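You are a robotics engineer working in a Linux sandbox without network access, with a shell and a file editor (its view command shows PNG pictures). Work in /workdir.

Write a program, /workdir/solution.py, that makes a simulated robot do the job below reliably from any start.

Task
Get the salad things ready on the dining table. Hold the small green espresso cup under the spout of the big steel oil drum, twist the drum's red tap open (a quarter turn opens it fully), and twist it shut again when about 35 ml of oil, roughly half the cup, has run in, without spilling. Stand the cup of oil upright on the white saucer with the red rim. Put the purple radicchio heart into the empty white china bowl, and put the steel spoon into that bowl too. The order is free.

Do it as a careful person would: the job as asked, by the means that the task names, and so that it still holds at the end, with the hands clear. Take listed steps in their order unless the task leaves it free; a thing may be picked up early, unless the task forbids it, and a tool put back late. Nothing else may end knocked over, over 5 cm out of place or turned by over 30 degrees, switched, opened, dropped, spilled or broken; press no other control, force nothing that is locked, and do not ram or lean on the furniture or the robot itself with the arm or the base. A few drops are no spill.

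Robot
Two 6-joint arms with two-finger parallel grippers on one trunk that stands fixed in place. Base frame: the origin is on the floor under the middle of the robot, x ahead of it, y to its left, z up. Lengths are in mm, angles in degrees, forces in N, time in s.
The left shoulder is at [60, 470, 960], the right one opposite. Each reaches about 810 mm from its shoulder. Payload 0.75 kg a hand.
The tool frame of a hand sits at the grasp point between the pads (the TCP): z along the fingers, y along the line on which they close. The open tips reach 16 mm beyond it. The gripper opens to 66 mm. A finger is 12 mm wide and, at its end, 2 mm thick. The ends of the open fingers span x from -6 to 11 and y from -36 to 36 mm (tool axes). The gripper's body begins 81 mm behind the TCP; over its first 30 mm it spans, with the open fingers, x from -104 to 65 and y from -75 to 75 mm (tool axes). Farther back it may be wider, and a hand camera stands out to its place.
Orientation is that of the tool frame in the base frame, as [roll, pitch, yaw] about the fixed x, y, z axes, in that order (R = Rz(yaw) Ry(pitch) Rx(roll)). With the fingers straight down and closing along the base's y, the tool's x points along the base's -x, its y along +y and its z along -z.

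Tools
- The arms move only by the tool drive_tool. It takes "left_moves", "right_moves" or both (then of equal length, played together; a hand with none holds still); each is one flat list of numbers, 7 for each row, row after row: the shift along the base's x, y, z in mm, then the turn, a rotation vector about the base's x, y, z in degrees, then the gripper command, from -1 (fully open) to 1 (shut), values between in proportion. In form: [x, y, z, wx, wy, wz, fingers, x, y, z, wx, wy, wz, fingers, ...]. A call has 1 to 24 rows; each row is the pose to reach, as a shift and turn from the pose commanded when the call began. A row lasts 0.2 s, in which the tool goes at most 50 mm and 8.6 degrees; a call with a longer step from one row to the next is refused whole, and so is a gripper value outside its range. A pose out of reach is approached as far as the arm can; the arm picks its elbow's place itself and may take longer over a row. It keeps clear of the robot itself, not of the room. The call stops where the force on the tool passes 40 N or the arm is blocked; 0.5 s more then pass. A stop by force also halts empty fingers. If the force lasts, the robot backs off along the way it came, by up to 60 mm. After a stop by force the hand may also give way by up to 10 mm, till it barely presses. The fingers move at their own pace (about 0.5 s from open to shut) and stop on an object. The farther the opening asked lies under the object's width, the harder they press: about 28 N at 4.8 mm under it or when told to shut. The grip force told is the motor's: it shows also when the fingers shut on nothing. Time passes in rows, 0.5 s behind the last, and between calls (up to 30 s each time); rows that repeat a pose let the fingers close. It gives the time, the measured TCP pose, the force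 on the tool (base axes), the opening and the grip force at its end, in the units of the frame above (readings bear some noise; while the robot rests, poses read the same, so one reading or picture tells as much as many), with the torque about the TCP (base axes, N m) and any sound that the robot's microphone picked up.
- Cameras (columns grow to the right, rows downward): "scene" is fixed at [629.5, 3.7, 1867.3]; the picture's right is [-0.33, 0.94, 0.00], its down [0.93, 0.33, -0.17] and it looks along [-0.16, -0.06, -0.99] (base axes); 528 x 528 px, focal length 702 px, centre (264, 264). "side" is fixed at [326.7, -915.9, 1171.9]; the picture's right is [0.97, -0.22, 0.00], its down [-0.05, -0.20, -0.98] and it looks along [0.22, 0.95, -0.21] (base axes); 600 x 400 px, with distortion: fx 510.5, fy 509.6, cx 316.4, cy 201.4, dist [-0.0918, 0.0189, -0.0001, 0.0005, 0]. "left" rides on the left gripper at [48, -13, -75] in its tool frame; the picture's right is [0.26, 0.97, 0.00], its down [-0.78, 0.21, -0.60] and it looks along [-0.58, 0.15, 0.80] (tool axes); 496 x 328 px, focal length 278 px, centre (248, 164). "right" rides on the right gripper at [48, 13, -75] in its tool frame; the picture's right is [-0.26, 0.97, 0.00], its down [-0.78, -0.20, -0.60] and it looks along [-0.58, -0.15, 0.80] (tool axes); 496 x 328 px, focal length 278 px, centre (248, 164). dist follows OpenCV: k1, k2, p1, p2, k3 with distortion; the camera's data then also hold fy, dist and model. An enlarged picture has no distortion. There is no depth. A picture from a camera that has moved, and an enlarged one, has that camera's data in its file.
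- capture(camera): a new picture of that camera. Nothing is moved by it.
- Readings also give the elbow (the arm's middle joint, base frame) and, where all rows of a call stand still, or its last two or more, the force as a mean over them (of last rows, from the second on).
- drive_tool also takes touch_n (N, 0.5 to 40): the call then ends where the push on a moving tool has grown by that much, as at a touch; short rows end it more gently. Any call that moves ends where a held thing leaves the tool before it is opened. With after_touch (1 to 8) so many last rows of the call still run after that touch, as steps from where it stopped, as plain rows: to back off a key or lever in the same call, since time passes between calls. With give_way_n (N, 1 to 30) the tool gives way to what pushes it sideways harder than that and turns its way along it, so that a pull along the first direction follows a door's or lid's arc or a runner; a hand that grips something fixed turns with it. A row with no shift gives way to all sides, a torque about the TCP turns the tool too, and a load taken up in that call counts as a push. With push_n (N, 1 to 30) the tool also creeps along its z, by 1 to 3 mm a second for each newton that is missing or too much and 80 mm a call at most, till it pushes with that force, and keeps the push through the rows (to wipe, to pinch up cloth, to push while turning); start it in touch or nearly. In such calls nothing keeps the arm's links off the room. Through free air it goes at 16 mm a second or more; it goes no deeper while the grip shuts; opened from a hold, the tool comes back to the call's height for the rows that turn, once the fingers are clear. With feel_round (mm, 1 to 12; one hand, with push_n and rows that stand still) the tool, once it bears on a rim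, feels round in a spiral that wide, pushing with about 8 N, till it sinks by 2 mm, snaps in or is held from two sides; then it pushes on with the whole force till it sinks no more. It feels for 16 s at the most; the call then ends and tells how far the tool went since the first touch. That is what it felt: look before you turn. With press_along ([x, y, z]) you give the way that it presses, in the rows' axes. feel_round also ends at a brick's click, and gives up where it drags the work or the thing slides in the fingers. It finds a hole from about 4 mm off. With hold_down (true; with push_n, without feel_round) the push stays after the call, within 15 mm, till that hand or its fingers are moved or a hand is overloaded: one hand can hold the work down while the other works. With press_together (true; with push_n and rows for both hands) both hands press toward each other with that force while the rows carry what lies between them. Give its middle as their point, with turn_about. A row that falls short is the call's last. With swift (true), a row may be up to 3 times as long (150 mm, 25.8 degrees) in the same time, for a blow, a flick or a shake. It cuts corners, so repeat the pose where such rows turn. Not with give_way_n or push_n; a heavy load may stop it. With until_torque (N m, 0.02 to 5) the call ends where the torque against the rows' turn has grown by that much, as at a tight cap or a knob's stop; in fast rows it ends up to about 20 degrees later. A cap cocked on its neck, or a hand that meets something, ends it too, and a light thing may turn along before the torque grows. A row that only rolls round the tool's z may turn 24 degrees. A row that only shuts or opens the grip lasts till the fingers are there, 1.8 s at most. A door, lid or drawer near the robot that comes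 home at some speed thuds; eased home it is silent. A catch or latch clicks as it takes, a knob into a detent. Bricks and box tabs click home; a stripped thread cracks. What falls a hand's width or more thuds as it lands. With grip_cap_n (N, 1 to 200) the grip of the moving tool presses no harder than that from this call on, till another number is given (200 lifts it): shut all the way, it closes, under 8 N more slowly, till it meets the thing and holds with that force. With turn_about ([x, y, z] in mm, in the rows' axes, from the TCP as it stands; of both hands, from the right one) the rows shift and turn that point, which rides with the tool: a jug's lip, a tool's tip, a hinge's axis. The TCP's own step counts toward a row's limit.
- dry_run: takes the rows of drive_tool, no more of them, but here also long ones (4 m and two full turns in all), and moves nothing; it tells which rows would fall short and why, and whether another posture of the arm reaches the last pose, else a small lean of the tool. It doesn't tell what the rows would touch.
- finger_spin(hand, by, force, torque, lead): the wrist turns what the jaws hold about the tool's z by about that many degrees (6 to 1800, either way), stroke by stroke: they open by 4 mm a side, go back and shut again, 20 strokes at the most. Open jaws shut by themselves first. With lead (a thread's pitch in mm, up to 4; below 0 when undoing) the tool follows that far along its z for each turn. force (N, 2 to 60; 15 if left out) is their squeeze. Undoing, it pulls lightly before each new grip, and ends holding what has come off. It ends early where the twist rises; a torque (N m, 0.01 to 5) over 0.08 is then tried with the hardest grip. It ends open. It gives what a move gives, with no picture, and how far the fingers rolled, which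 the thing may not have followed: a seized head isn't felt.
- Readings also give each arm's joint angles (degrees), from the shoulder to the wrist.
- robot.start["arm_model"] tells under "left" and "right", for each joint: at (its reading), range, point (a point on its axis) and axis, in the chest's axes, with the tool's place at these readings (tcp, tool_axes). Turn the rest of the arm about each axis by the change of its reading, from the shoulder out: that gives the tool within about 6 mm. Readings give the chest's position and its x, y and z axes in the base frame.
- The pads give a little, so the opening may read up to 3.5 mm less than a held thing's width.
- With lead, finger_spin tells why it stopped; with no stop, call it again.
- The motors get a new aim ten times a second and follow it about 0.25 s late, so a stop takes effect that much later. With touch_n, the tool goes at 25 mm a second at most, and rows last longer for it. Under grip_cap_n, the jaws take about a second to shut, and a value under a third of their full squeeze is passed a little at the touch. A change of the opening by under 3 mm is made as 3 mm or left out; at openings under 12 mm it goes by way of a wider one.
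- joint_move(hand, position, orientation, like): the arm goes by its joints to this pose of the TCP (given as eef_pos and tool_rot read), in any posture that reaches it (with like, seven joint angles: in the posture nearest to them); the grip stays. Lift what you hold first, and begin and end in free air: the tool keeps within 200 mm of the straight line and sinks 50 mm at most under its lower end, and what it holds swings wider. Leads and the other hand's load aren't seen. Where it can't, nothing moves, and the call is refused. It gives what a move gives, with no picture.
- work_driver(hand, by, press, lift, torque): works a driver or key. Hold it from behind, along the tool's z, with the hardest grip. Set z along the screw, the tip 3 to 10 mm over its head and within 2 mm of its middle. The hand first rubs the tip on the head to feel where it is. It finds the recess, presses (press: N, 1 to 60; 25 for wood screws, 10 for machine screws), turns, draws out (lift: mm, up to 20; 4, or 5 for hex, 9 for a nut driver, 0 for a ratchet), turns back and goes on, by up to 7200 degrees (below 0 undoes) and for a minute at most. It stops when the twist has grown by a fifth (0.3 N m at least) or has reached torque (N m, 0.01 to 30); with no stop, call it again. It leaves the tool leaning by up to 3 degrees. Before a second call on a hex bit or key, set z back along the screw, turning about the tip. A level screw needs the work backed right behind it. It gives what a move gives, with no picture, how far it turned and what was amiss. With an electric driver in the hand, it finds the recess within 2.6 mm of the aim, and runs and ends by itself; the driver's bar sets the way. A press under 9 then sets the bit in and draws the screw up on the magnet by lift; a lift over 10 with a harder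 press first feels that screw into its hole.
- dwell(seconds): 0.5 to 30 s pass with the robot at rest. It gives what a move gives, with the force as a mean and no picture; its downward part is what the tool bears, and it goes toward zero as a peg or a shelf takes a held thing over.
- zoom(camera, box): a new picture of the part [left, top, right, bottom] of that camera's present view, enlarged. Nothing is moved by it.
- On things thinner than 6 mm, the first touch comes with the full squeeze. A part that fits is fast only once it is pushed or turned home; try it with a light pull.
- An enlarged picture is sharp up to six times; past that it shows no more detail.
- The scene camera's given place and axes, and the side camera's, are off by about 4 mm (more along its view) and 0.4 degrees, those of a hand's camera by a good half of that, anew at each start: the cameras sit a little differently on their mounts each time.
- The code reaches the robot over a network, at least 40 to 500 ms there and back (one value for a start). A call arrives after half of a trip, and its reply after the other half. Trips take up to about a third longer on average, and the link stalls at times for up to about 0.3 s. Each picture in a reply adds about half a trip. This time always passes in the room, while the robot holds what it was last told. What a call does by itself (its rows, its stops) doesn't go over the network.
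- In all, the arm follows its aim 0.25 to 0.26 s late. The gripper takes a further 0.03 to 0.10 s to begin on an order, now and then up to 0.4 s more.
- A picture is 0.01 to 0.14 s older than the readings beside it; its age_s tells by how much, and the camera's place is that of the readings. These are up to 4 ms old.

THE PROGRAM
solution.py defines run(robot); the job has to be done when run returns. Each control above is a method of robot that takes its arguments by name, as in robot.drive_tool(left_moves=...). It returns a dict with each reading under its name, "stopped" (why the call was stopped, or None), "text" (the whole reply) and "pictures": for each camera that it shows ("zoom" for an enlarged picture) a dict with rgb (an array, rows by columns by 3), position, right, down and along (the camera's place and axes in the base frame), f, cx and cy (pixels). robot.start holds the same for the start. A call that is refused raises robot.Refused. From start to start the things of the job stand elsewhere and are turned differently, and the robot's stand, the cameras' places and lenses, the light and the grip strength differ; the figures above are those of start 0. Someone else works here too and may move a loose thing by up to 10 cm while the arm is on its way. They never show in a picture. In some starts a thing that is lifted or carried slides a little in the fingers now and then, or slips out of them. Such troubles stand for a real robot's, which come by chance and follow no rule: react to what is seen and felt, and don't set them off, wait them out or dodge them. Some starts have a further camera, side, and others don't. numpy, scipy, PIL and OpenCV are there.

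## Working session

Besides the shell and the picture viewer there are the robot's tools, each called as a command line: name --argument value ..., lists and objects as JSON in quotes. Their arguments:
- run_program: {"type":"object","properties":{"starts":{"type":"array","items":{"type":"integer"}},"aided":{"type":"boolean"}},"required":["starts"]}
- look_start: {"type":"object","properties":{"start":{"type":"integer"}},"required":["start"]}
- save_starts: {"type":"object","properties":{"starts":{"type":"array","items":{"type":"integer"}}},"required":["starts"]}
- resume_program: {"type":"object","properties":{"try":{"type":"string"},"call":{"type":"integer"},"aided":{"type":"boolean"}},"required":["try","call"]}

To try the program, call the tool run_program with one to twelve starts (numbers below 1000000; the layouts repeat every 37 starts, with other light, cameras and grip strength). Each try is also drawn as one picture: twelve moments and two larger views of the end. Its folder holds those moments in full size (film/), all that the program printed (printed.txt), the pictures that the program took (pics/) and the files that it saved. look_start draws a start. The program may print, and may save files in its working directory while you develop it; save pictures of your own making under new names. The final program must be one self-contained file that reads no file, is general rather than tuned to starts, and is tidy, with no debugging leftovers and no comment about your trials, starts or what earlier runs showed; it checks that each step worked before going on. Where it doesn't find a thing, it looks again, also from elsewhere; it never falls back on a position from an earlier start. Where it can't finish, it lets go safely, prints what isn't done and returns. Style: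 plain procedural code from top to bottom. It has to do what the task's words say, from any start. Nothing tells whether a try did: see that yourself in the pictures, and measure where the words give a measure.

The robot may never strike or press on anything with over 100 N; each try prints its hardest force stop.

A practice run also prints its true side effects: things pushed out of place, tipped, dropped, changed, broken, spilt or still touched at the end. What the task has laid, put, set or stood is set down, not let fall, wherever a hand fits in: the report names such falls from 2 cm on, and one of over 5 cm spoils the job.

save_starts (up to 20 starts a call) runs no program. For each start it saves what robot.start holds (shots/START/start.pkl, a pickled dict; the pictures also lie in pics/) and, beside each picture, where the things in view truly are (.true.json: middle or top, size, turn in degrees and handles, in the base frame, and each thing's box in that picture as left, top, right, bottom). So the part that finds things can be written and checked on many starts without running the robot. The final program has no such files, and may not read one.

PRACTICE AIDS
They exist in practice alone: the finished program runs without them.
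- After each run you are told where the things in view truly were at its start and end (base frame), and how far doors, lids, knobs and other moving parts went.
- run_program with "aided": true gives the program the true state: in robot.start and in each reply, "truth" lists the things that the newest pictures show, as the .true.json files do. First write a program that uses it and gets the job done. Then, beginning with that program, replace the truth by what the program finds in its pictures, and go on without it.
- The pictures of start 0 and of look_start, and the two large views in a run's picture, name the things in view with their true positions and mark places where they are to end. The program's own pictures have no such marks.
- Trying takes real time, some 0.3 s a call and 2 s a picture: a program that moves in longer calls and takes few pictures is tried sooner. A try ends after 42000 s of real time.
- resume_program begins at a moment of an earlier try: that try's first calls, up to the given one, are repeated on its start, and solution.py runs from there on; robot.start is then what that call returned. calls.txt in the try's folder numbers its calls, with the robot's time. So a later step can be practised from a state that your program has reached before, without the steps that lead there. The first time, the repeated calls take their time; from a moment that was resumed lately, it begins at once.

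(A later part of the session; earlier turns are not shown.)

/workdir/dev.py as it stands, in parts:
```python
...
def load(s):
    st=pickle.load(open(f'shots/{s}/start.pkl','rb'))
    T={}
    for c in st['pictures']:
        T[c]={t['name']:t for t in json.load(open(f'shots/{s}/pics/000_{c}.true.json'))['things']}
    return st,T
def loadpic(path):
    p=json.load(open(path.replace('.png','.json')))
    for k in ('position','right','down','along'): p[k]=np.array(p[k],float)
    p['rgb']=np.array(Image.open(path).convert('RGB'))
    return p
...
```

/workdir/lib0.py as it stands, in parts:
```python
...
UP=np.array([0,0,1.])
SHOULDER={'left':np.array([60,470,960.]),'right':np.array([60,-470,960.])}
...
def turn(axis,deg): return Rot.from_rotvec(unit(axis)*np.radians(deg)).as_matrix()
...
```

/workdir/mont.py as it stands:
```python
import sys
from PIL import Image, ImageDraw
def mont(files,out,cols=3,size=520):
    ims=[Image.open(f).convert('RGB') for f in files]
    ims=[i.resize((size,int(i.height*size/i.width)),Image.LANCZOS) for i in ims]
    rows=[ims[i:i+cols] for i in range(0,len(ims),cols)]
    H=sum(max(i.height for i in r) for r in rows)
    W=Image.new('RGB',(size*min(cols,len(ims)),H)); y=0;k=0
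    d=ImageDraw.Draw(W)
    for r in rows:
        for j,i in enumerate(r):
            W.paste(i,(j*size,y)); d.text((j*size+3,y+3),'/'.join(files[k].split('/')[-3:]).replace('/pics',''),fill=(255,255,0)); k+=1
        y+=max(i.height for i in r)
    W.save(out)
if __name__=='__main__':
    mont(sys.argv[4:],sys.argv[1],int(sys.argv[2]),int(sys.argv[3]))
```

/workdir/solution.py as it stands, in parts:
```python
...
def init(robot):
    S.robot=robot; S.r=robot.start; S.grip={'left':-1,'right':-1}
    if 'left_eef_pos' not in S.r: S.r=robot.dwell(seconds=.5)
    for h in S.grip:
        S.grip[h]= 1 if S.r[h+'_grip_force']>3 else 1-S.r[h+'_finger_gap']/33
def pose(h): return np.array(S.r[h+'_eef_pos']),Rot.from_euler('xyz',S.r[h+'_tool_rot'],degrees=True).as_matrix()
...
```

```bash
cd /workdir; sed -i "s|else 1-S.r\[h+'_finger_gap'\]/33|else max(-1,1-S.r[h+'_finger_gap']/33)|" lib0.py; ls runs/005_start0; python3 - <<'E'
import numpy as np
np.set_printoptions(precision=2,suppress=True,linewidth=220)
L=np.load('runs/005_start0/log.npy')
J=[0,1,3,4,5,6]
for a in (0,):
    M=L[L[:,0]==a]
    c=M[:,2:9][:,J];q=M[:,9:16][:,J]
    for i in range(1,41): print(int(M[i,1]),'dc',c[i]-c[i-1],'dq',q[i]-q[i-1],'lag',c[i]-q[i])
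for a in (0,1):
    M=L[L[:,0]==a][1:41]
    c=M[:,2:9][:,J];q=M[:,9:16][:,J]
    lag=c-q; dq=np.diff(q,axis=0); lag=lag[1:]
    for j in range(6):
        print(a,j,'up',lag[dq[:,j]>.15,j].mean().round(2),lag[dq[:,j]>.15,j].std().round(2),'dn',lag[dq[:,j]<-.15,j].mean().round(2),lag[dq[:,j]<-.15,j].std().round(2))
E
```

```text
calls.txt
film
film.png
log.npy
pics
printed.txt
solution.py
0 dc [-1.09  1.67 -2.14  3.21  3.75 -6.35] dq [-1.06  1.7  -1.83  3.04  2.55 -6.24] lag [ 0.15  0.8  -1.74 -1.99  0.68  2.06]
3 dc [ 1.38 -0.76  0.37 -3.3  -2.84 11.03] dq [ 1.    0.01 -0.18 -2.54 -2.19 10.38] lag [ 0.53  0.03 -1.19 -2.75  0.03  2.71]
0 dc [-1.95 -0.23 -1.91  2.17  5.01 -8.14] dq [-1.67  0.05 -1.77  1.72  4.65 -7.69] lag [ 0.25 -0.25 -1.33 -2.3   0.39  2.26]
3 dc [ 1.93 -0.17  4.08 -3.23 -4.71  3.19] dq [ 1.68 -0.02  3.36 -3.09 -4.25  2.81] lag [ 0.5  -0.4  -0.6  -2.44 -0.06  2.63]
0 dc [-1.92 -1.35 -1.02 10.56 -0.18 -7.95] dq [-1.52  0.03 -0.65  9.62  0.04 -7.32] lag [ 0.09 -1.78 -0.97 -1.49 -0.29  2.01]
3 dc [ 1.06  1.71  1.26 -8.22 -3.19  8.33] dq [ 0.63 -0.08  0.99 -6.48 -3.61  7.09] lag [ 0.52  0.01 -0.7  -3.23  0.13  3.25]
0 dc [ 1.98 -0.34 -4.07 -5.62  5.99  5.26] dq [ 2.01  0.06 -3.33 -6.54  5.57  6.49] lag [ 0.5  -0.39 -1.44 -2.32  0.55  2.02]
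3 dc [ -2.47  -1.04   6.22  10.65  -8.68 -11.79] dq [ -2.12  -0.06   5.12  11.04  -7.74 -12.5 ] lag [ 0.15 -1.37 -0.34 -2.71 -0.4   2.74]
0 dc [  3.33   0.32  -5.22 -13.03  10.49  15.96] dq [  2.9   -0.08  -3.77 -12.95   8.98  16.11] lag [ 0.58 -0.97 -1.79 -2.78  1.11  2.58]
3 dc [ -2.15  -1.7    7.05   1.67 -10.61  -2.36] dq [-1.86 -0.81  5.68  2.39 -9.48 -3.28] lag [ 0.3  -1.87 -0.43 -3.5  -0.03  3.5 ]
0 dc [-0.37  1.66 -3.34  6.09  3.51 -8.56] dq [-0.16 -0.04 -2.16  4.53  2.75 -7.06] lag [ 0.09 -0.16 -1.62 -1.95  0.73  2.  ]
3 dc [ 0.68  0.51 -1.86 -1.06  2.43  0.82] dq [ 0.13 -0.04 -1.64 -0.22  2.18  0.11] lag [ 0.64  0.39 -1.84 -2.79  0.98  2.7 ]
0 dc [-0.32  0.12 -0.23  1.66 -0.26 -1.47] dq [ 0.    0.08 -0.68  0.83  0.33 -1.1 ] lag [ 0.31  0.43 -1.39 -1.96  0.39  2.33]
3 dc [-0.56 -0.01 -0.28  0.26  0.07 -0.32] dq [-0.44 -0.03 -0.64  0.55  0.59 -0.44] lag [ 0.2   0.45 -1.03 -2.25 -0.12  2.45]
0 dc [ 0.48 -0.7   1.86 -0.48 -2.34  1.01] dq [ 0.09  0.06  1.16  0.22 -2.13  0.52] lag [ 0.59 -0.32 -0.33 -2.95 -0.33  2.93]
3 dc [-0.5   1.63 -2.35  3.01  2.29 -2.78] dq [-0.2   0.58 -1.22  3.59  1.59 -3.31] lag [ 0.29  0.72 -1.47 -3.52  0.36  3.46]
0 dc [ 1.07 -1.65  1.73 -5.45 -0.92  6.3 ] dq [ 0.74  0.04  0.53 -5.73 -0.4   6.42] lag [ 0.62 -0.97 -0.27 -3.24 -0.16  3.34]
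3 dc [-0.68  1.17 -1.07  2.78  0.18 -4.36] dq [-0.29  0.01 -0.01  2.4  -0.   -3.92] lag [ 0.23  0.19 -1.33 -2.86  0.03  2.9 ]
0 dc [ 0.98 -0.97  0.54 -5.59  1.52  6.71] dq [ 0.69 -0.03  0.09 -6.13  0.76  7.26] lag [ 0.52 -0.75 -0.88 -2.32  0.79  2.35]
3 dc [-0.67  0.55 -1.51  1.69  1.07 -1.96] dq [-0.38 -0.03 -1.02  1.6   1.53 -1.73] lag [ 0.23 -0.17 -1.37 -2.23  0.33  2.12]
0 dc [ 0.27 -1.65  2.94 -1.17 -3.25  1.39] dq [-0.01  0.    1.97  0.   -2.67 -0.02] lag [ 0.51 -1.83 -0.41 -3.4  -0.25  3.52]
3 dc [-1.27  2.38 -2.09  4.23  1.37 -5.76] dq [-1.   -0.05 -1.21  3.26  0.82 -4.78] lag [ 0.24  0.61 -1.29 -2.43  0.3   2.54]
0 dc [ 0.25  0.33 -1.33  1.54  1.5  -0.75] dq [-0.01  0.27 -1.26  1.32  1.44 -0.59] lag [ 0.5   0.67 -1.36 -2.21  0.36  2.39]
3 dc [-0.1  -0.35 -0.12 -1.85  0.13  3.43] dq [ 0.02  0.08 -0.26 -0.79  0.3   2.34] lag [ 0.38  0.24 -1.22 -3.26  0.19  3.48]
0 dc [ 0.73 -0.36  3.27  3.55 -4.81 -4.9 ] dq [ 0.6   0.05  2.57  2.78 -4.39 -4.  ] lag [ 0.51 -0.17 -0.51 -2.5  -0.23  2.59]
3 dc [-0.01 -1.89  3.09 -2.6  -1.32  2.14] dq [ 0.05 -0.4   3.21 -2.56 -1.5   1.94] lag [ 0.45 -1.66 -0.63 -2.55 -0.05  2.78]
0 dc [-0.58  1.37 -5.74 -3.92  6.07  2.75] dq [-0.29  0.03 -4.61 -3.84  4.99  2.96] lag [ 0.16 -0.32 -1.76 -2.63  1.02  2.57]
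3 dc [ 1.17  0.16  0.47  1.82 -1.56 -1.63] dq [ 0.78 -0.01 -0.3   1.89 -0.16 -1.79] lag [ 0.54 -0.16 -0.99 -2.71 -0.38  2.72]
0 dc [-1.06  0.27  1.69  1.2  -3.39  1.74] dq [-0.73  0.03  1.16  1.33 -3.19  0.98] lag [ 0.22  0.08 -0.45 -2.84 -0.58  3.49]
3 dc [-0.58  0.75 -3.35  6.62  4.87 -7.06] dq [-0.55  0.12 -2.41  5.95  3.96 -5.73] lag [ 0.19  0.71 -1.39 -2.17  0.33  2.16]
0 dc [ 0.77 -1.17  2.91 -6.98 -2.19  6.21] dq [ 0.33 -0.06  1.72 -6.11 -1.32  5.59] lag [ 0.63 -0.41 -0.19 -3.04 -0.55  2.78]
3 dc [ 0.4  -0.22  0.22 -0.74 -0.37  0.44] dq [ 0.46  0.01  0.31 -0.9  -0.43  0.28] lag [ 0.57 -0.64 -0.28 -2.88 -0.49  2.94]
0 dc [-0.41 -0.43  0.45  0.97 -0.17 -1.43] dq [-0.07 -0.03  0.29  0.84 -0.14 -1.33] lag [ 0.23 -1.04 -0.13 -2.75 -0.52  2.84]
3 dc [ 0.23  0.88 -1.32 -1.29  1.21  1.79] dq [-0.04  0.04 -0.26 -1.37  0.48  2.03] lag [ 0.5  -0.2  -1.19 -2.66  0.2   2.6 ]
0 dc [ 0.01 -0.44  0.25  0.59  0.11 -1.05] dq [ 0.01 -0.07  0.09  0.59 -0.1  -0.9 ] lag [ 0.5  -0.56 -1.03 -2.67  0.42  2.45]
3 dc [ 0.04 -0.27  1.54 -0.19 -1.99  0.67] dq [-0.01  0.01  1.03 -0.2  -1.25  0.09] lag [ 0.55 -0.84 -0.52 -2.66 -0.33  3.03]
0 dc [-0.23  0.39 -1.68  0.85  1.95 -0.39] dq [ 0.02 -0.06 -0.52  0.92  1.   -0.53] lag [ 0.29 -0.39 -1.67 -2.74  0.62  3.16]
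3 dc [ 0.16 -0.71  1.36 -0.82 -0.92  0.59] dq [ 0.01 -0.03  0.4  -1.16 -0.4   1.35] lag [ 0.44 -1.07 -0.72 -2.4   0.1   2.4 ]
0 dc [-0.22  0.54 -0.82  1.24  0.4  -1.83] dq [ 0.01  0.03 -0.01  0.61 -0.   -1.14] lag [ 0.22 -0.56 -1.54 -1.77  0.5   1.71]
3 dc [ 0.12 -0.15  0.78  0.66 -0.84 -0.47] dq [-0.01  0.02 -0.08  1.87  0.01 -1.86] lag [ 0.35 -0.73 -0.67 -2.98 -0.35  3.11]
0 0 up 0.55 0.04 dn 0.2 0.06
0 1 up 0.7 0.03 dn -1.77 0.1
0 2 up -0.44 0.17 dn -1.38 0.25
0 3 up -2.52 0.5 dn -2.75 0.31
0 4 up 0.5 0.32 dn -0.22 0.22
0 5 up 2.81 0.4 dn 2.57 0.47
1 0 up 0.7 0.06 dn 0.36 0.08
1 1 up 0.64 0.02 dn -1.74 0.07
1 2 up -0.43 0.14 dn -1.38 0.16
1 3 up -2.61 0.47 dn -3.12 0.34
1 4 up 0.39 0.25 dn -0.23 0.28
1 5 up 3.13 0.42 dn 2.65 0.44
```

```bash
cd /workdir; cat >> lib0.py <<'E'
def fk(hand,q,full=False):
    m=-1 if hand=='left' else 1
    e=turn(UP,m*q[0])[:,0]; n=np.cross(UP,e)
    el=SHOULDER[hand]+305.85*turn(n,q[1]+11.23)@UP; f=turn(n,q[1]+q[3])@UP
    n2=turn(f,m*q[4])@n; z=turn(n2,q[5])@f; y=turn(z,m*q[6])@n2
    w=el+300*f
    if full: return [(SHOULDER[hand],m*UP),(SHOULDER[hand],n),(el,0*n),(el,n),(w,m*f),(w,n2),(w,m*z)],w+199.7*z
    return w+199.7*z,np.column_stack([np.cross(y,z),y,z])
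def torques(hand,q,F,T):
    ax,p=fk(hand,q,True)
    return np.array([a@(np.cross((p-o)/1000,F)+T) for o,a in ax])
E
python3 - <<'E'
exec(open('lib0.py').read())
np.set_printoptions(precision=2,suppress=True,linewidth=220)
L=np.load('runs/005_start0/log.npy')
for a,h in ((0,'right'),(1,'left')):
    M=L[L[:,0]==a][1:41]
    c=M[:,2:9];q=M[:,9:16]
    tau=np.array([torques(h,q[i],M[i,23:26],M[i,26:29]) for i in range(len(M))])
    print(np.abs(q-M[:,16:23]).max(0))
    for j in (0,1,3,4,5,6):
        A=np.c_[(c-q)[:,j],np.ones(len(q))]; x=np.linalg.lstsq(A,tau[:,j],rcond=None)[0]
        print(h,j,'k Nm/rad',(x[0]*57.3).round(1),'zero lag',(-x[1]/x[0]).round(2),'res Nm',(A@x-tau[:,j]).std().round(3),'tau range',tau[:,j].min().round(2),tau[:,j].max().round(2))
E
```

```text
[0.07 0.11 0.   0.13 0.19 0.17 0.3 ]
right 0 k Nm/rad -172.6 zero lag 0.4 res Nm 0.503 tau range -1.24 1.25
right 1 k Nm/rad -40.4 zero lag 0.71 res Nm 1.507 tau range -2.22 4.96
right 3 k Nm/rad -348.6 zero lag -0.89 res Nm 1.553 tau range -4.39 4.83
right 4 k Nm/rad -2.4 zero lag -3.06 res Nm 0.059 tau range -0.21 0.1
right 5 k Nm/rad 125.4 zero lag -0.01 res Nm 1.304 tau range -2.43 2.49
right 6 k Nm/rad 1.4 zero lag 3.28 res Nm 0.075 tau range -0.13 0.12
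[0.08 0.08 0.   0.15 0.22 0.23 0.3 ]
left 0 k Nm/rad -146.0 zero lag 0.51 res Nm 0.312 tau range -1.01 1.25
left 1 k Nm/rad -36.4 zero lag 0.1 res Nm 1.887 tau range -3.42 4.13
left 3 k Nm/rad -474.8 zero lag -0.82 res Nm 1.654 tau range -4.96 6.03
left 4 k Nm/rad 0.5 zero lag -3.17 res Nm 0.084 tau range -0.21 0.16
left 5 k Nm/rad 88.5 zero lag 0.25 res Nm 2.126 tau range -3.32 3.36
left 6 k Nm/rad 1.3 zero lag 2.89 res Nm 0.055 tau range -0.14 0.15
```

```bash
cd /workdir
cat > core.py <<'E'
import numpy as np
import cv2
from scipy.optimize import least_squares
from scipy.spatial.transform import Rotation

UP = np.array([0.0, 0.0, 1.0])
SHOULDER = {"left": np.array([60.0, 470.0, 960.0]), "right": np.array([60.0, -470.0, 960.0])}
MIRROR = {"left": -1.0, "right": 1.0}
UPPER_ARM, FOREARM, WRIST, ELBOW_KINK = 305.85, 300.0, 199.7, 11.23
DEAD_BAND = np.array([0.16, 1.2, 0.0, 0.45, 0.25, 0.3, 0.2])
state = {}


def unit(v):
    v = np.asarray(v, float)
    return v / np.maximum(np.linalg.norm(v, axis=-1, keepdims=True), 1e-9)


def dot(a, b):
    return np.sum(a * b, axis=-1)


def turn(rotation_vector):
    return Rotation.from_rotvec(rotation_vector, degrees=True).as_matrix()


def turn_of(matrix):
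    return Rotation.from_matrix(matrix).as_rotvec(degrees=True)


def level(heading):
    h = np.radians(heading)
    return np.stack([np.cos(h), np.sin(h), np.zeros_like(h)], -1)


def heading_of(v):
    return np.degrees(np.arctan2(v[..., 1], v[..., 0]))


def wrap(angle):
    return (angle + 180.0) % 360.0 - 180.0


def tool_axes(heading, dip, roll=0.0):
    """Tool frames whose fingers point along a heading, dip below level and roll about themselves."""
    angles = np.stack(np.broadcast_arrays(heading, 90.0 + np.asarray(dip, float), roll), -1)
    return Rotation.from_euler("ZYZ", angles, degrees=True).as_matrix()


def arm_joints(hand, tcp, axes):
    """Joint angles and elbow for tool poses; NaN where a pose is beyond the arm."""
    def between(a, b, axis):
        return np.degrees(np.arctan2(dot(np.cross(a, b), axis), dot(a, b)))

    fingers = axes[..., 2]
    wrist = tcp - WRIST * fingers - SHOULDER[hand]
    span = np.linalg.norm(wrist, axis=-1)
    ahead = unit(wrist * [1, 1, 0])
    hinge = np.cross(UP, ahead)
    cosine = (UPPER_ARM ** 2 + span ** 2 - FOREARM ** 2) / (2 * UPPER_ARM * span)
    lean = np.arctan2(dot(wrist, ahead), wrist[..., 2]) - np.arccos(np.where(cosine <= 1, cosine, np.nan))
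    elbow = UPPER_ARM * (np.sin(lean)[..., None] * ahead + np.cos(lean)[..., None] * UP)
    forearm = unit(wrist - elbow)
    bend = unit(np.cross(forearm, fingers))
    shoulder = np.degrees(lean) - ELBOW_KINK
    side = MIRROR[hand]
    joints = np.stack([side * heading_of(ahead), shoulder, 0 * span,
                       np.degrees(np.arctan2(dot(forearm, ahead), forearm[..., 2])) - shoulder,
                       side * between(hinge, bend, forearm), between(forearm, fingers, bend),
                       side * between(bend, axes[..., 1], fingers)], -1)
    return joints, elbow + SHOULDER[hand]


def arm_pose(hand, q):
    side = MIRROR[hand]
    base = turn([0, 0, side * q[0]])
    elbow = SHOULDER[hand] + UPPER_ARM * (base @ turn([0, q[1] + ELBOW_KINK, 0]))[:, 2]
    forearm = base @ turn([0, q[1] + q[3], 0])
    axes = forearm @ turn([0, 0, side * q[4]]) @ turn([0, q[5], 0]) @ turn([0, 0, side * q[6]])
    return elbow + FOREARM * forearm[:, 2] + WRIST * axes[:, 2], axes


def pose(hand):
    reading = state["reading"]
    return (np.array(reading[hand + "_eef_pos"], float),
            Rotation.from_euler("xyz", reading[hand + "_tool_rot"], degrees=True).as_matrix())


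def joints_now(hand):
    told = np.array(state["reading"][hand + "_joint angles"], float)
    finer = arm_joints(hand, *pose(hand))[0]
    return finer if np.all(np.abs(finer - told) < 0.6) else told


def gap(hand):
    return state["reading"][hand + "_finger_gap"]


def follow(robot, hand, path, **options):
    """Drive through a list of joint angles, one a row, leading each joint by its friction dead band."""
    while len(path):
        last, lead = joints_now(hand), state["lead"][hand]
        aim = arm_pose(hand, last + lead)
        rows, used = [], 0
        for q in path:
            next_lead = np.clip(lead + 25 * (q - last), -DEAD_BAND, DEAD_BAND)
            tcp, axes = arm_pose(hand, q + next_lead)
            row = np.r_[tcp - aim[0], turn_of(axes @ aim[1].T)]
            before = rows[-1] if rows else np.zeros(6)
            change = row - before
            parts = int(max(np.linalg.norm(change[:3]) / 48, np.linalg.norm(change[3:]) / 8.2)) + 1
            if rows and (len(rows) + parts > 24 or np.linalg.norm(row[3:]) > 150):
                break
            rows += [before + change * (k + 1) / parts for k in range(parts)]
            last, lead, used = q, next_lead, used + 1
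        moves = [float(x) for row in rows for x in (*row, state["grip"][hand])]
        state["reading"] = robot.drive_tool(**{hand + "_moves": moves}, **options)
        if state["reading"]["stopped"]:
            state["lead"][hand] = np.zeros(7)
            print("stopped:", state["reading"]["stopped"])
            return False
        state["lead"][hand] = np.clip(last + lead - joints_now(hand), -DEAD_BAND, DEAD_BAND)
        path = path[used:]
    return True


def line(start, end, step):
    """Poses along a straight line, easing in and out, at most step mm apart."""
    swing = turn_of(end[1] @ start[1].T)
    count = int(1.5 * max(np.linalg.norm(end[0] - start[0]) / step, np.linalg.norm(swing) / min(7.0, step / 2.5))) + 2
    t = np.arange(1, count + 1)[:, None] / count
    t = t * t * (3 - 2 * t)
    return start[0] + t * (end[0] - start[0]), turn(t * swing) @ start[1]


def move(robot, hand, tcp, axes=None, step=30.0, within=None, **options):
    axes = pose(hand)[1] if axes is None else axes
    for _ in range(4 if within else 1):
        path = arm_joints(hand, *line(pose(hand), (tcp, axes), step))[0]
        if not follow(robot, hand, path, **options):
            return False
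        if DEBUG: print(f"t={state['reading']['clock']} move {hand} err", pose(hand)[0]-tcp, turn_of(pose(hand)[1]@axes.T), 'F', state['reading'][hand+'_force'], 'q', joints_now(hand))
        if within and np.linalg.norm(pose(hand)[0] - tcp) < within:
            break
    return True


def set_gap(robot, hand, width, rows=4, **options):
    state["grip"][hand] = float(np.clip(1 - width / 33.0, -1, 1))
    state["reading"] = robot.drive_tool(**{hand + "_moves": [0, 0, 0, 0, 0, 0, state["grip"][hand]] * rows}, **options)


def swing(robot, hand, tcp, axes):
    state["reading"] = robot.joint_move(
        hand=hand, position=tcp.tolist(), like=arm_joints(hand, tcp, axes)[0].tolist(),
        orientation=Rotation.from_matrix(axes).as_euler("xyz", degrees=True).tolist())
    state["lead"][hand] = np.zeros(7)
    if DEBUG: print(f"t={state['reading']['clock']} swing {hand} err", pose(hand)[0]-tcp, state['reading'][hand+'_joint angles'], state['reading']['stopped'])

DEBUG=True
np.set_printoptions(precision=1,suppress=True,linewidth=200)
def init(robot):
    r=robot.start
    if 'left_eef_pos' not in r: r=robot.dwell(seconds=.5)
    state.update(reading=r,lead={h:np.zeros(7) for h in SHOULDER},grip={h:(1. if r[h+'_grip_force']>3 else max(-1.,1-r[h+'_finger_gap']/33)) for h in SHOULDER})
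def truth(r): return {t['name']:t for t in r['truth']}
E
cat > e3.py <<'E'
def run(robot):
    init(robot); T=truth(robot.start)
    c=T['espresso cup']; cup=np.array(c['centre'])-11*level(c['yaw']); cup[2]=830
    piv=np.array(T['oil tap']['pivot']); piv[2]=904
    R=tool_axes(-40,45)
    z=R[:,2]
    move(robot,'left',cup-90*z+[0,0,60],R); robot.capture(camera='left')
    move(robot,'left',cup-60*z,R,within=1); robot.capture(camera='left')
    move(robot,'left',cup-30*z,R,within=1,step=10); robot.capture(camera='left')
    move(robot,'left',cup,R,within=1,step=10); robot.capture(camera='left')
    set_gap(robot,'left',0,rows=6,grip_cap_n=15); print(gap('left'),state['reading']['left_grip_force']); r=robot.capture(camera='left'); print(truth(r)['espresso cup'])
    move(robot,'left',cup+[0,0,25],R,within=1,step=10); r=robot.capture(camera='left'); print(truth(r)['espresso cup'],pose('left')[0])
    u=level(225.)
    R=tool_axes(-33,45)
    P=piv*[1,1,0]+[0,0,830]+level(165.)*55
    move(robot,'left',P+[0,0,20],R,within=1,step=15); r=robot.capture(camera='left'); print(truth(r)['espresso cup'],pose('left')[0])
    for dz in (8,2,-4,-10):
        move(robot,'left',P+[0,0,dz],R,step=5); r=robot.capture(camera='left'); print(truth(r)['espresso cup'],pose('left')[0])
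    Rr=tool_axes(40,20,180)
    print(arm_joints('right',piv+u*40,Rr)[0])
    swing(robot,'right',piv+u*170+[0,0,90],Rr); robot.capture(camera='right')
    move(robot,'right',piv+u*100+[0,0,25],Rr,within=1); robot.capture(camera='right')
    move(robot,'right',piv+u*75+[0,0,8],Rr,within=1); robot.capture(camera='right')
    robot.capture(camera='side'); robot.capture(camera='scene')
E
cat core.py e3.py > solution.py
```

```text
(no output)
```

run_program --starts '[1]' --aided true

```text
start 1: the program ran to its end; ended at 73 s after 49 calls; force stops 0; side effects: my cup is still touched; picture: runs/006_start1/film.png
truly, at the start (base frame, mm): espresso cup middle [460.0, 134.0, 816.0], turned 135.0 degrees; saucer middle [354.0, 48.0, 797.0], turned 89.0 degrees; radicchio heart middle [658.0, -35.0, 816.0], turned 135.0 degrees; china bowl middle [700.0, -219.0, 829.0], turned 135.0 degrees; spoon middle [515.0, -81.0, 799.0], turned -72.0 degrees; oil tap middle [592.0, 54.0, 904.0], turned to 0.0 degrees (shut 0.0, open 90.0)
truly, at the end (base frame, mm): espresso cup middle [549.0, 82.0, 816.0], turned 139.0 degrees; saucer middle [354.0, 48.0, 797.0], turned 89.0 degrees; radicchio heart middle [658.0, -35.0, 816.0], turned 135.0 degrees; china bowl middle [700.0, -219.0, 829.0], turned 135.0 degrees; spoon middle [515.0, -81.0, 799.0], turned -72.0 degrees; oil tap middle [592.0, 54.0, 904.0], turned to -0.0 degrees (shut 0.0, open 90.0); board game box middle [743.0, 205.0, 816.0], turned 135.0 degrees; oil drum middle [718.0, 181.0, 1032.0], turned -45.0 degrees; peach middle [905.0, -31.0, 918.0], turned 40.0 degrees; peach middle [899.0, -109.0, 915.0], turned -85.0 degrees; peach middle [933.0, -76.0, 968.0], turned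 -130.0 degrees; oil drum lid middle [743.0, 206.0, 1214.0], turned -45.0 degrees; peach middle [973.0, 1.0, 917.0], turned 27.0 degrees; peach middle [964.0, -76.0, 901.0], turned -94.0 degrees; terracotta bowl middle [965.0, -74.0, 902.0], turned 147.0 degrees; wooden riser middle [965.0, -74.0, 824.0], turned 135.0 degrees
truly, parts that move: oil tap turns from 0 (shut) to 90 (open) degrees: 0 at the start, 0 to 0 on the way, -0 at the end
 39.4  39.2   0.   84.1 -21.2  12.9  25.4]
{'name': 'espresso cup', 'centre': [545.0, 87.0, 837.0], 'size': [77.0, 55.0, 52.0], 'yaw': 139.0, 'tilt': 1, 'foot_top_z': [810.0, 863.0]} [554.6  84.9 849.1]
t=44.4 move left err [-1.6  0.9  0. ] [ 0.2  0.2 -0. ] F [-1.5, 1.0, 4.6] q [ 39.3  40.1   0.   84.7 -22.8  11.6  26.8]
{'name': 'espresso cup', 'centre': [544.0, 88.0, 825.0], 'size': [77.0, 55.0, 52.0], 'yaw': 139.0, 'tilt': 1, 'foot_top_z': [799.0, 852.0]} [553.3  86.1 838. ]
t=46.7 move left err [0.2 0.4 1.6] [ 0.1 -0.3 -0.1] F [-7.9, 7.2, 4.5] q [ 39.3  40.8   0.   84.6 -25.6  10.6  29.4]
{'name': 'espresso cup', 'centre': [546.0, 88.0, 821.0], 'size': [77.0, 55.0, 52.0], 'yaw': 138.0, 'tilt': 1, 'foot_top_z': [794.0, 848.0]} [555.1  85.6 833.6]
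t=49.2 move left err [ 1.5 -0.7  2.7] [-0.6 -0.5  0.1] F [-4.0, 3.7, 6.3] q [ 39.2  41.6   0.   84.5 -27.6   9.5  31.8]
{'name': 'espresso cup', 'centre': [547.0, 86.0, 816.0], 'size': [77.0, 55.0, 52.0], 'yaw': 139.0, 'tilt': 1, 'foot_top_z': [789.0, 843.0]} [556.4  84.5 828.7]
t=51.9 move left err [ 3.  -3.2  8.3] [-0.8 -1.  -0.7] F [-11.1, 11.2, 8.9] q [ 39.1  42.    0.   84.1 -26.3   8.6  29.9]
{'name': 'espresso cup', 'centre': [548.0, 84.0, 816.0], 'size': [77.0, 55.0, 52.0], 'yaw': 139.0, 'tilt': 1, 'foot_top_z': [790.0, 843.0]} [557.9  82.  828.3]
[  46.2   51.5    0.    63.7 -131.2    7.8  -46.4]
t=56.8 swing right err [-0.6  1.3 -2. ] [46.7, 20.3, 0.0, 102.0, -153.4, 13.7, -23.4] None
t=59.7 move right err [ -1.3  -4.3 -17.4] [-1.6  1.4  0.1] F [-13.9, -10.4, 4.6] q [  46.1   38.8    0.    85.6 -154.7   13.5  -22.7]
t=61.2 move right err [  0.3  -0.4 -12.2] [-0.9  1.   0. ] F [0.1, -0.8, -6.7] q [  46.3   39.     0.    84.7 -154.2   13.6  -22.9]
t=62.8 move right err [ 0.9 -0.2 -2. ] [ 0.1 -0.2  0. ] F [14.9, 12.4, -6.9] q [  46.3   38.2    0.    85.  -155.8   14.5  -21.4]
t=64.1 move right err [-0.2 -0.1 -1.1] [ 0.   0.1 -0.1] F [8.7, 6.1, -9.6] q [  46.4   38.     0.    85.  -154.3   14.1  -22.7]
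t=66.4 move right err [0.2 0.4 4.5] [ 0.5 -0.1 -0.5] F [-14.1, -12.0, 4.0] q [  46.4   43.6    0.    77.  -149.4   12.6  -27.4]
t=67.8 move right err [-0.2 -0.1 -2.9] [-0.3 -0.   0.1] F [-1.0, 0.2, 3.5] q [  46.3   44.2    0.    77.1 -151.7   12.4  -25.9]
t=69.2 move right err [-2.  -0.1 -5.9] [-0.6  0.4  0.2] F [6.3, 4.2, -8.1] q [  46.4   44.2    0.    77.3 -151.4   12.2  -26. ]
t=70.5 move right err [ 0.9 -0.1 -0.5] [ 0.3 -0.  -0. ] F [1.3, 2.4, -6.7] q [  46.2   44.1    0.    76.9 -152.3   12.6  -24.9]
```

```bash
cd /workdir; R=runs/006_start1; head -32 $R/printed.txt | cut -c1-170; ls $R/pics/*.png | xargs -n1 basename | tr '\n' ' '; python3 mont.py pics/a.png 3 496 $(ls $R/pics/*left.png | sed -n '2,6p;12p') $(ls $R/pics/*right.png | tail -3) $(ls $R/pics/*side.png | tail -1) $(ls $R/pics/*scene.png | tail -1)
```

```text
t=3.8 move left err [-1.3  2.5 -5. ] [ 0.3  1.4 -0.8] F [0.8, -2.3, 6.0] q [ 39.4   3.4   0.  119.5   6.2  13.5  -6.6]
t=6.5 move left err [-0.8  2.3 -1.3] [0.  0.1 0.3] F [-7.5, 7.3, 3.8] q [ 40.1  16.4   0.  120.2   9.5  -1.6  -9.2]
t=8.0 move left err [ 1.2 -0.6 -0.7] [-0.3 -0.3 -0. ] F [-8.1, 6.2, 2.2] q [ 40.2  16.8   0.  119.8   3.6  -1.9  -3.5]
t=9.6 move left err [ 0.8 -0.9  0.9] [-0.3 -0.1 -0. ] F [0.1, 0.6, -9.2] q [ 40.2  16.6   0.  119.7   0.   -1.5   0.2]
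t=11.0 move left err [-0.1  1.   0.3] [-0.3  0.3  0.2] F [9.5, -8.8, -5.6] q [ 40.   16.4   0.  119.9  -4.4  -1.2   4.8]
t=13.9 move left err [-0.7  0.1 -1.7] [ 0.1 -0.   0.3] F [-8.4, 6.3, 5.4] q [ 40.3  22.6   0.  115.6   7.7  -3.2  -7.4]
t=15.5 move left err [ 0.9 -1.9  1.8] [-0.4 -0.5 -0. ] F [-1.0, -0.2, -9.0] q [ 40.4  22.4   0.  115.4   5.2  -3.4  -5. ]
t=16.9 move left err [1.1 0.4 1.3] [0.  0.  0.1] F [3.5, -5.5, -8.0] q [ 40.1  22.3   0.  115.2   1.5  -2.5  -1.5]
t=18.3 move left err [ 0.2  1.  -1.8] [-0.1 -0.   0.1] F [0.0, 1.7, 4.1] q [ 40.1  22.6   0.  115.6   1.4  -3.3  -1.2]
t=21.1 move left err [ 0.  -0.2 -2.1] [-0.2 -0.1  0.3] F [-7.9, 6.9, 5.2] q [ 40.3  28.5   0.  110.6   4.5  -4.2  -4.1]
t=22.5 move left err [ 1.1 -0.9  2.3] [-0.4 -0.2 -0. ] F [-1.3, -0.6, -9.4] q [ 40.1  28.    0.  110.4  -2.   -3.8   2.1]
t=23.9 move left err [-2.5  1.9 -3.3] [ 0.1  0.2 -0.3] F [0.7, -2.5, 4.5] q [ 40.1  28.2   0.  111.2  -2.3  -4.1   2.1]
t=25.4 move left err [ 0.1  1.7 -1.9] [0.2 0.1 0.4] F [-3.7, 1.9, -5.8] q [ 40.2  28.3   0.  110.7   6.7  -3.7  -6.4]
52.4 12.9
{'name': 'espresso cup', 'centre': [459.0, 130.0, 817.0], 'size': [77.0, 55.0, 52.0], 'yaw': 132.0, 'tilt': 0, 'foot_top_z': [791.0, 843.0]}
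t=31.8 move left err [ 1.3 -0.  -0.8] [-0.2 -0.2 -0.1] F [0.5, -2.8, -9.6] q [ 40.1  24.9   0.  110.    6.   -0.2  -5.9]
t=33.2 move left err [-0.2  1.5 -1. ] [-0.3 -0.1  0.2] F [10.5, -9.0, -9.3] q [ 40.1  24.6   0.  110.7   5.1  -0.6  -4.9]
t=34.6 move left err [ 0.   0.2 -0.8] [-0.4 -0.   0.1] F [-9.5, 7.7, 1.9] q [ 40.1  24.7   0.  110.4   5.1  -0.4  -4.8]
{'name': 'espresso cup', 'centre': [460.0, 131.0, 842.0], 'size': [77.0, 55.0, 52.0], 'yaw': 132.0, 'tilt': 1, 'foot_top_z': [815.0, 868.0]} [467.8 126.4 854.2]
t=38.8 move left err [-2.3  0.5 -9.5] [0.7 0.6 0.1] F [-12.7, 10.0, 1.7] q [ 39.5  39.9   0.   84.2 -21.8  12.9  25.8]
t=40.2 move left err [ 0.4  0.3 -7. ] [0.3 0.3 0.1] F [-1.4, 0.9, -7.5] q [ 39.2  39.9   0.   83.9 -21.   12.6  25. ]
t=41.6 move left err [-0.3 -0.3 -0.9] [0.1 0.1 0.2] F [12.3, -12.1, -9.5] q [ 39.4  39.2   0.   84.1 -21.2  12.9  25.4]
{'name': 'espresso cup', 'centre': [545.0, 87.0, 837.0], 'size': [77.0, 55.0, 52.0], 'yaw': 139.0, 'tilt': 1, 'foot_top_z': [810.0, 863.0]} [554.6  84.9 849.1]
t=44.4 move left err [-1.6  0.9  0. ] [ 0.2  0.2 -0. ] F [-1.5, 1.0, 4.6] q [ 39.3  40.1   0.   84.7 -22.8  11.6  26.8]
{'name': 'espresso cup', 'centre': [544.0, 88.0, 825.0], 'size': [77.0, 55.0, 52.0], 'yaw': 139.0, 'tilt': 1, 'foot_top_z': [799.0, 852.0]} [553.3  86.1 838. ]
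t=46.7 move left err [0.2 0.4 1.6] [ 0.1 -0.3 -0.1] F [-7.9, 7.2, 4.5] q [ 39.3  40.8   0.   84.6 -25.6  10.6  29.4]
{'name': 'espresso cup', 'centre': [546.0, 88.0, 821.0], 'size': [77.0, 55.0, 52.0], 'yaw': 138.0, 'tilt': 1, 'foot_top_z': [794.0, 848.0]} [555.1  85.6 833.6]
t=49.2 move left err [ 1.5 -0.7  2.7] [-0.6 -0.5  0.1] F [-4.0, 3.7, 6.3] q [ 39.2  41.6   0.   84.5 -27.6   9.5  31.8]
{'name': 'espresso cup', 'centre': [547.0, 86.0, 816.0], 'size': [77.0, 55.0, 52.0], 'yaw': 139.0, 'tilt': 1, 'foot_top_z': [789.0, 843.0]} [556.4  84.5 828.7]
t=51.9 move left err [ 3.  -3.2  8.3] [-0.8 -1.  -0.7] F [-11.1, 11.2, 8.9] q [ 39.1  42.    0.   84.1 -26.3   8.6  29.9]
{'name': 'espresso cup', 'centre': [548.0, 84.0, 816.0], 'size': [77.0, 55.0, 52.0], 'yaw': 139.0, 'tilt': 1, 'foot_top_z': [790.0, 843.0]} [557.9  82.  828.3]
[  46.2   51.5    0.    63.7 -131.2    7.8  -46.4]
000_left.png 000_right.png 000_scene.png 000_side.png 002_left.png 008_left.png 014_left.png 020_left.png 023_left.png 028_left.png 033_left.png 035_left.png 038_left.png 040_left.png 043_left.png 045_right.png 052_right.png 058_right.png 059_side.png 060_scene.png 
```

View /workdir/pics/a.png

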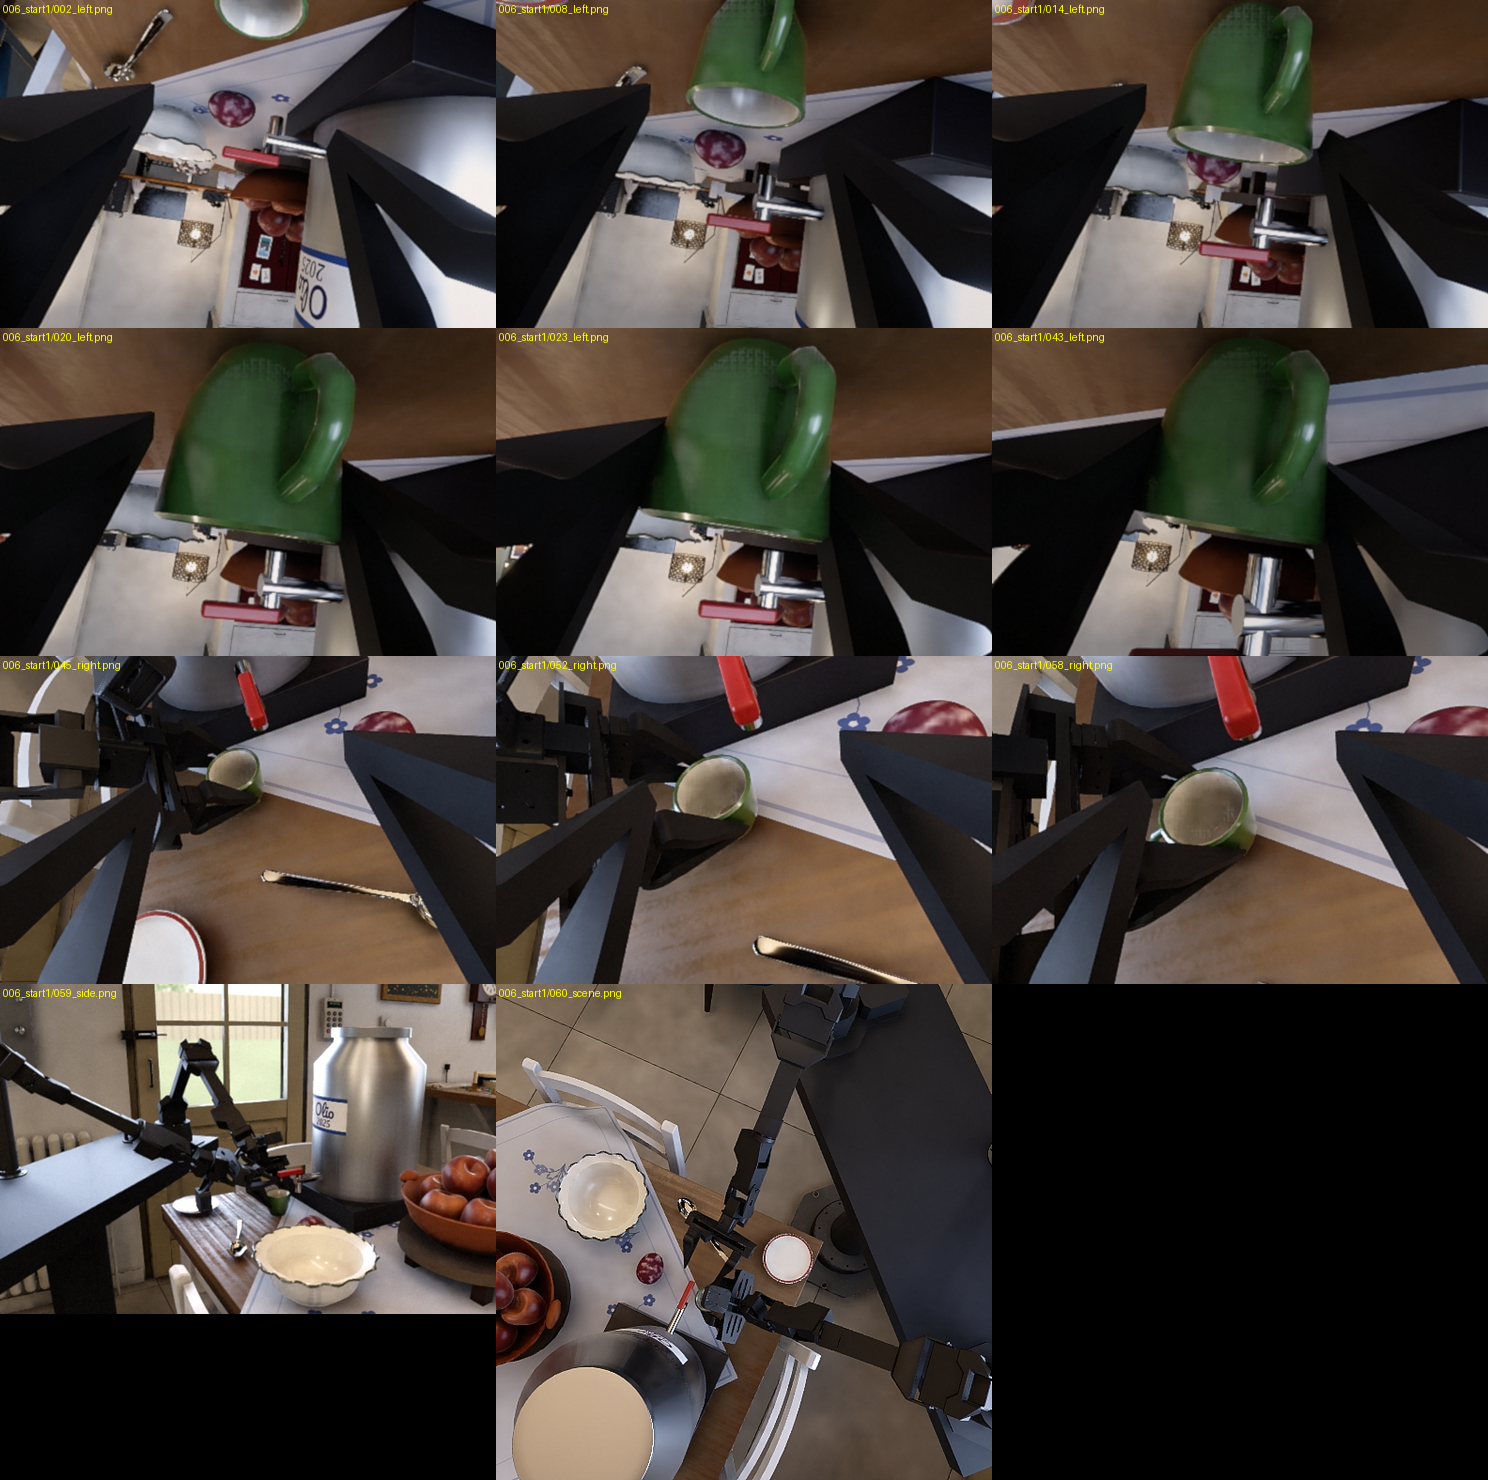

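```bash
cd /workdir
python3 - <<'E'
s=open('core.py').read()
s=s.replace('''        last, lead = joints_now(hand), state["lead"][hand]
        aim''','''        first = last = joints_now(hand)
        lead = state["lead"][hand]
        aim''')
s=s.replace('''        state["lead"][hand] = np.clip(last + lead - joints_now(hand), -DEAD_BAND, DEAD_BAND)
''','''        now = joints_now(hand)
        sliding = (np.abs(lead) == DEAD_BAND) & ((now - first) * np.sign(lead) > 0.15)
        state["lead"][hand] = np.where(sliding, lead, np.clip(last + lead - now, -DEAD_BAND, DEAD_BAND))
''')
open('core.py','w').write(s)
E
cat > vis.py <<'E'


def project(picture, points):
    d = points - picture["position"]
    depth = np.maximum(d @ picture["along"], 1.0)
    return np.stack([picture["cx"] + picture["f"] * (d @ picture["right"]) / depth,
                     picture["cy"] + picture["f"] * (d @ picture["down"]) / depth], -1)


def at_height(picture, pixels, z):
    pixels = np.asarray(pixels, float)
    rays = (picture["along"] + (pixels[..., :1] - picture["cx"]) / picture["f"] * picture["right"]
            + (pixels[..., 1:] - picture["cy"]) / picture["f"] * picture["down"])
    return picture["position"] + rays * (z - picture["position"][2]) / rays[..., 2:]


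def tint(rgb, colour):
    r, g, b = np.moveaxis(cv2.GaussianBlur(rgb.astype(np.float32), (0, 0), 0.8), -1, 0)
    excess = {"red": r - np.maximum(g, b), "green": g - np.maximum(r, b),
              "purple": np.minimum(r - g, 2 * (b - g) + 0.5 * (r - g)), "yellow": np.minimum(r, g) - b}[colour]
    return excess / (r + g + b + 20)


def ring(radius, z, count=36):
    return radius * level(np.arange(count) * 360.0 / count) + [0, 0, z]


def box_corners(xs, ys, zs):
    return np.array([[x, y, z] for x in xs for y in ys for z in zs], float)


def shadow(picture, points, margin=0):
    mask = np.zeros(picture["rgb"].shape[:2], np.uint8)
    hull = cv2.convexHull(np.clip(project(picture, points) - 0.5, -9999, 9999).astype(np.float32))
    cv2.fillConvexPoly(mask, np.round(hull).astype(np.int32), 1)
    if margin:
        mask = cv2.distanceTransform(1 - mask, cv2.DIST_L2, 3) <= margin
    return mask > 0


def finger_corners(width, side):
    half = width / 2
    return np.vstack([box_corners((-7, 8), (half, half + 3), (16,)),
                      box_corners((-29, 27), (half + 7, half + 24), (-45,))]) * [1, side, 1]


def behind_fingers(picture, tcp, axes, width):
    margin = 0.035 * picture["f"]
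    return np.any([shadow(picture, tcp + finger_corners(width, side) @ axes.T, margin) for side in (-1, 1)], 0)


def outline(mask, hidden):
    contours = cv2.findContours(mask.astype(np.uint8), cv2.RETR_EXTERNAL, cv2.CHAIN_APPROX_NONE)[0]
    edge = np.vstack(contours)[:, 0]
    rows, columns = mask.shape
    inside = (edge.min(1) > 1) & (edge[:, 0] < columns - 2) & (edge[:, 1] < rows - 2)
    edge = edge[inside & ~hidden[edge[:, 1], edge[:, 0]]]
    return edge[::max(1, len(edge) // 200)] + 0.5


def outside_by(hull_points, pixels):
    corners = cv2.convexHull(hull_points.astype(np.float32), returnPoints=False)[:, 0]
    corners = hull_points[corners]
    sides = np.roll(corners, -1, 0) - corners
    normals = unit(np.c_[sides[:, 1], -sides[:, 0]])
    return (pixels @ normals.T - dot(corners, normals)).max(1)


def fit_outline(picture, edge, shape, guess, doubt):
    """Fit x, y, z, turn about z, x and y of a convex shape to outline pixels; also gives the share that fits."""
    guess, doubt = np.array(guess, float), np.array(doubt, float)
    scale = picture["f"] / np.linalg.norm(guess[:3] - picture["position"])

    def misfit(x):
        return (outside_by(project(picture, placed(shape, x)), edge) + 0.5) / scale

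    x = guess
    for width in (4.0, 1.2, 0.4):
        def residuals(x):
            d = misfit(x) / width
            return np.r_[np.sign(d) * np.sqrt(np.log1p(d * d)) * np.sqrt(60 / len(edge)), (x - guess) / doubt]
        x = least_squares(residuals, x, x_scale=doubt, max_nfev=25).x
    return x, np.mean(np.abs(misfit(x)) < 0.6 + 0.7 / scale)


def placed(shape, x):
    return shape @ (turn([x[4], x[5], 0]) @ turn([0, 0, x[3]])).T + x[:3]


CUP = np.vstack([ring(17.0, 0), ring(25.3, 18), ring(27.4, 50.5), ring(26.3, 52)])
LEVER = np.vstack([box_corners((-6 + a, 53 - a), (b - 6, 6 - b), (c - 6, 6 - c))
                   for a, b, c in ((0, 1.5, 1.5), (1.5, 0, 1.5), (1.5, 1.5, 0))])
E
cat > t1.py <<'E'
exec(open('core.py').read()); exec(open('vis.py').read())
from dev import loadpic, Image
import glob,sys,time
def hand_of(p,hand):
    Rc=np.column_stack([p['right'],p['down'],p['along']]); s=1 if hand=='left' else -1
    al=unit([-.576,.156*s,.802]); ri=unit([.26*s,.965,0]); ri=unit(ri-al*(ri@al)); Rt=np.column_stack([ri,np.cross(al,ri),al])
    R=Rc@Rt.T; return p['position']-R@[48,-13*s,-75],R
def biggest(m):
    n,l,st,_=cv2.connectedComponentsWithStats(m.astype(np.uint8)); return l==1+np.argmax(st[1:,4])
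def draw(p,edge,shape,x,hid=None):
    im=p['rgb'].copy()
    if hid is not None: im[hid]=im[hid]//2+np.array([0,0,90],np.uint8)
    cv2.polylines(im,[np.round(cv2.convexHull((project(p,placed(shape,x))-.5).astype(np.float32))*16).astype(np.int32)],True,(255,255,0),1,cv2.LINE_AA,4)
    for e in edge.astype(int): im[e[1],e[0]]=(0,255,255)
    return im
def grid(ims,cols,out='pics/a.png'):
    h=max(i.shape[0] for i in ims);w=max(i.shape[1] for i in ims);W=np.zeros((h*((len(ims)+cols-1)//cols),w*cols,3),np.uint8)
    for k,i in enumerate(ims): W[k//cols*h:k//cols*h+i.shape[0],k%cols*w:k%cols*w+i.shape[1]]=i
    Image.fromarray(W).save(out)
if __name__=='__main__':
  ims=[]
  for n in ('008','014','020'):
    p=loadpic(f'runs/006_start1/pics/{n}_left.png'); hid=behind_fingers(p,*hand_of(p,'left'),66)
    e=outline(biggest(tint(p['rgb'],'green')>.04),hid); t=time.time()
    x,q=fit_outline(p,e,CUP,[468,126,790,0,0,0],[20,20,20,1,4,4]); print(x,q,hand_of(p,'left')[0],time.time()-t); ims.append(draw(p,e,CUP,x,hid))
  for n in ('045','052','058'):
    p=loadpic(f'runs/006_start1/pics/{n}_right.png'); hid=behind_fingers(p,*hand_of(p,'right'),66)
    e=outline(biggest((tint(p['rgb'],'red')>.3)&~hid),hid)
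    x,q=fit_outline(p,e,LEVER,[608,71,904,225,0,0],[20,20,20,5,4,4]); print(x,q,placed(np.array([53,0,0.]),x),hand_of(p,'right')[0]); ims.append(draw(p,e,LEVER,x,hid))
  grid(ims,3)
E
python3 t1.py
```

```text
[479.3 121.1 783.1  -0.   -6.2  -7.1] 0.550314465408805 [434.9 154.1 872.5] 0.08758711814880371
[470.8 130.1 787.1   0.   10.    9. ] 0.4956896551724138 [451.2 140.9 848.9] 0.07280588150024414
[469.2 130.1 792.3   0.   -0.    0. ] 0.6153846153846154 [467.9 127.5 828.3] 0.07724595069885254
[627.4  72.4 924.8 225.8   2.2  -4.1] 0.90625 [590.6  34.5 920.8] [487.  -47.7 991.4]
[611.   76.8 916.3 224.6   1.5   1.4] 0.4228187919463087 [573.3  39.6 916.3] [537.    0.4 927.6]
[610.6  77.4 919.6 225.    0.5   0.2] 0.4301675977653631 [573.1  40.  919.5] [556.3  18.2 911.6]
```

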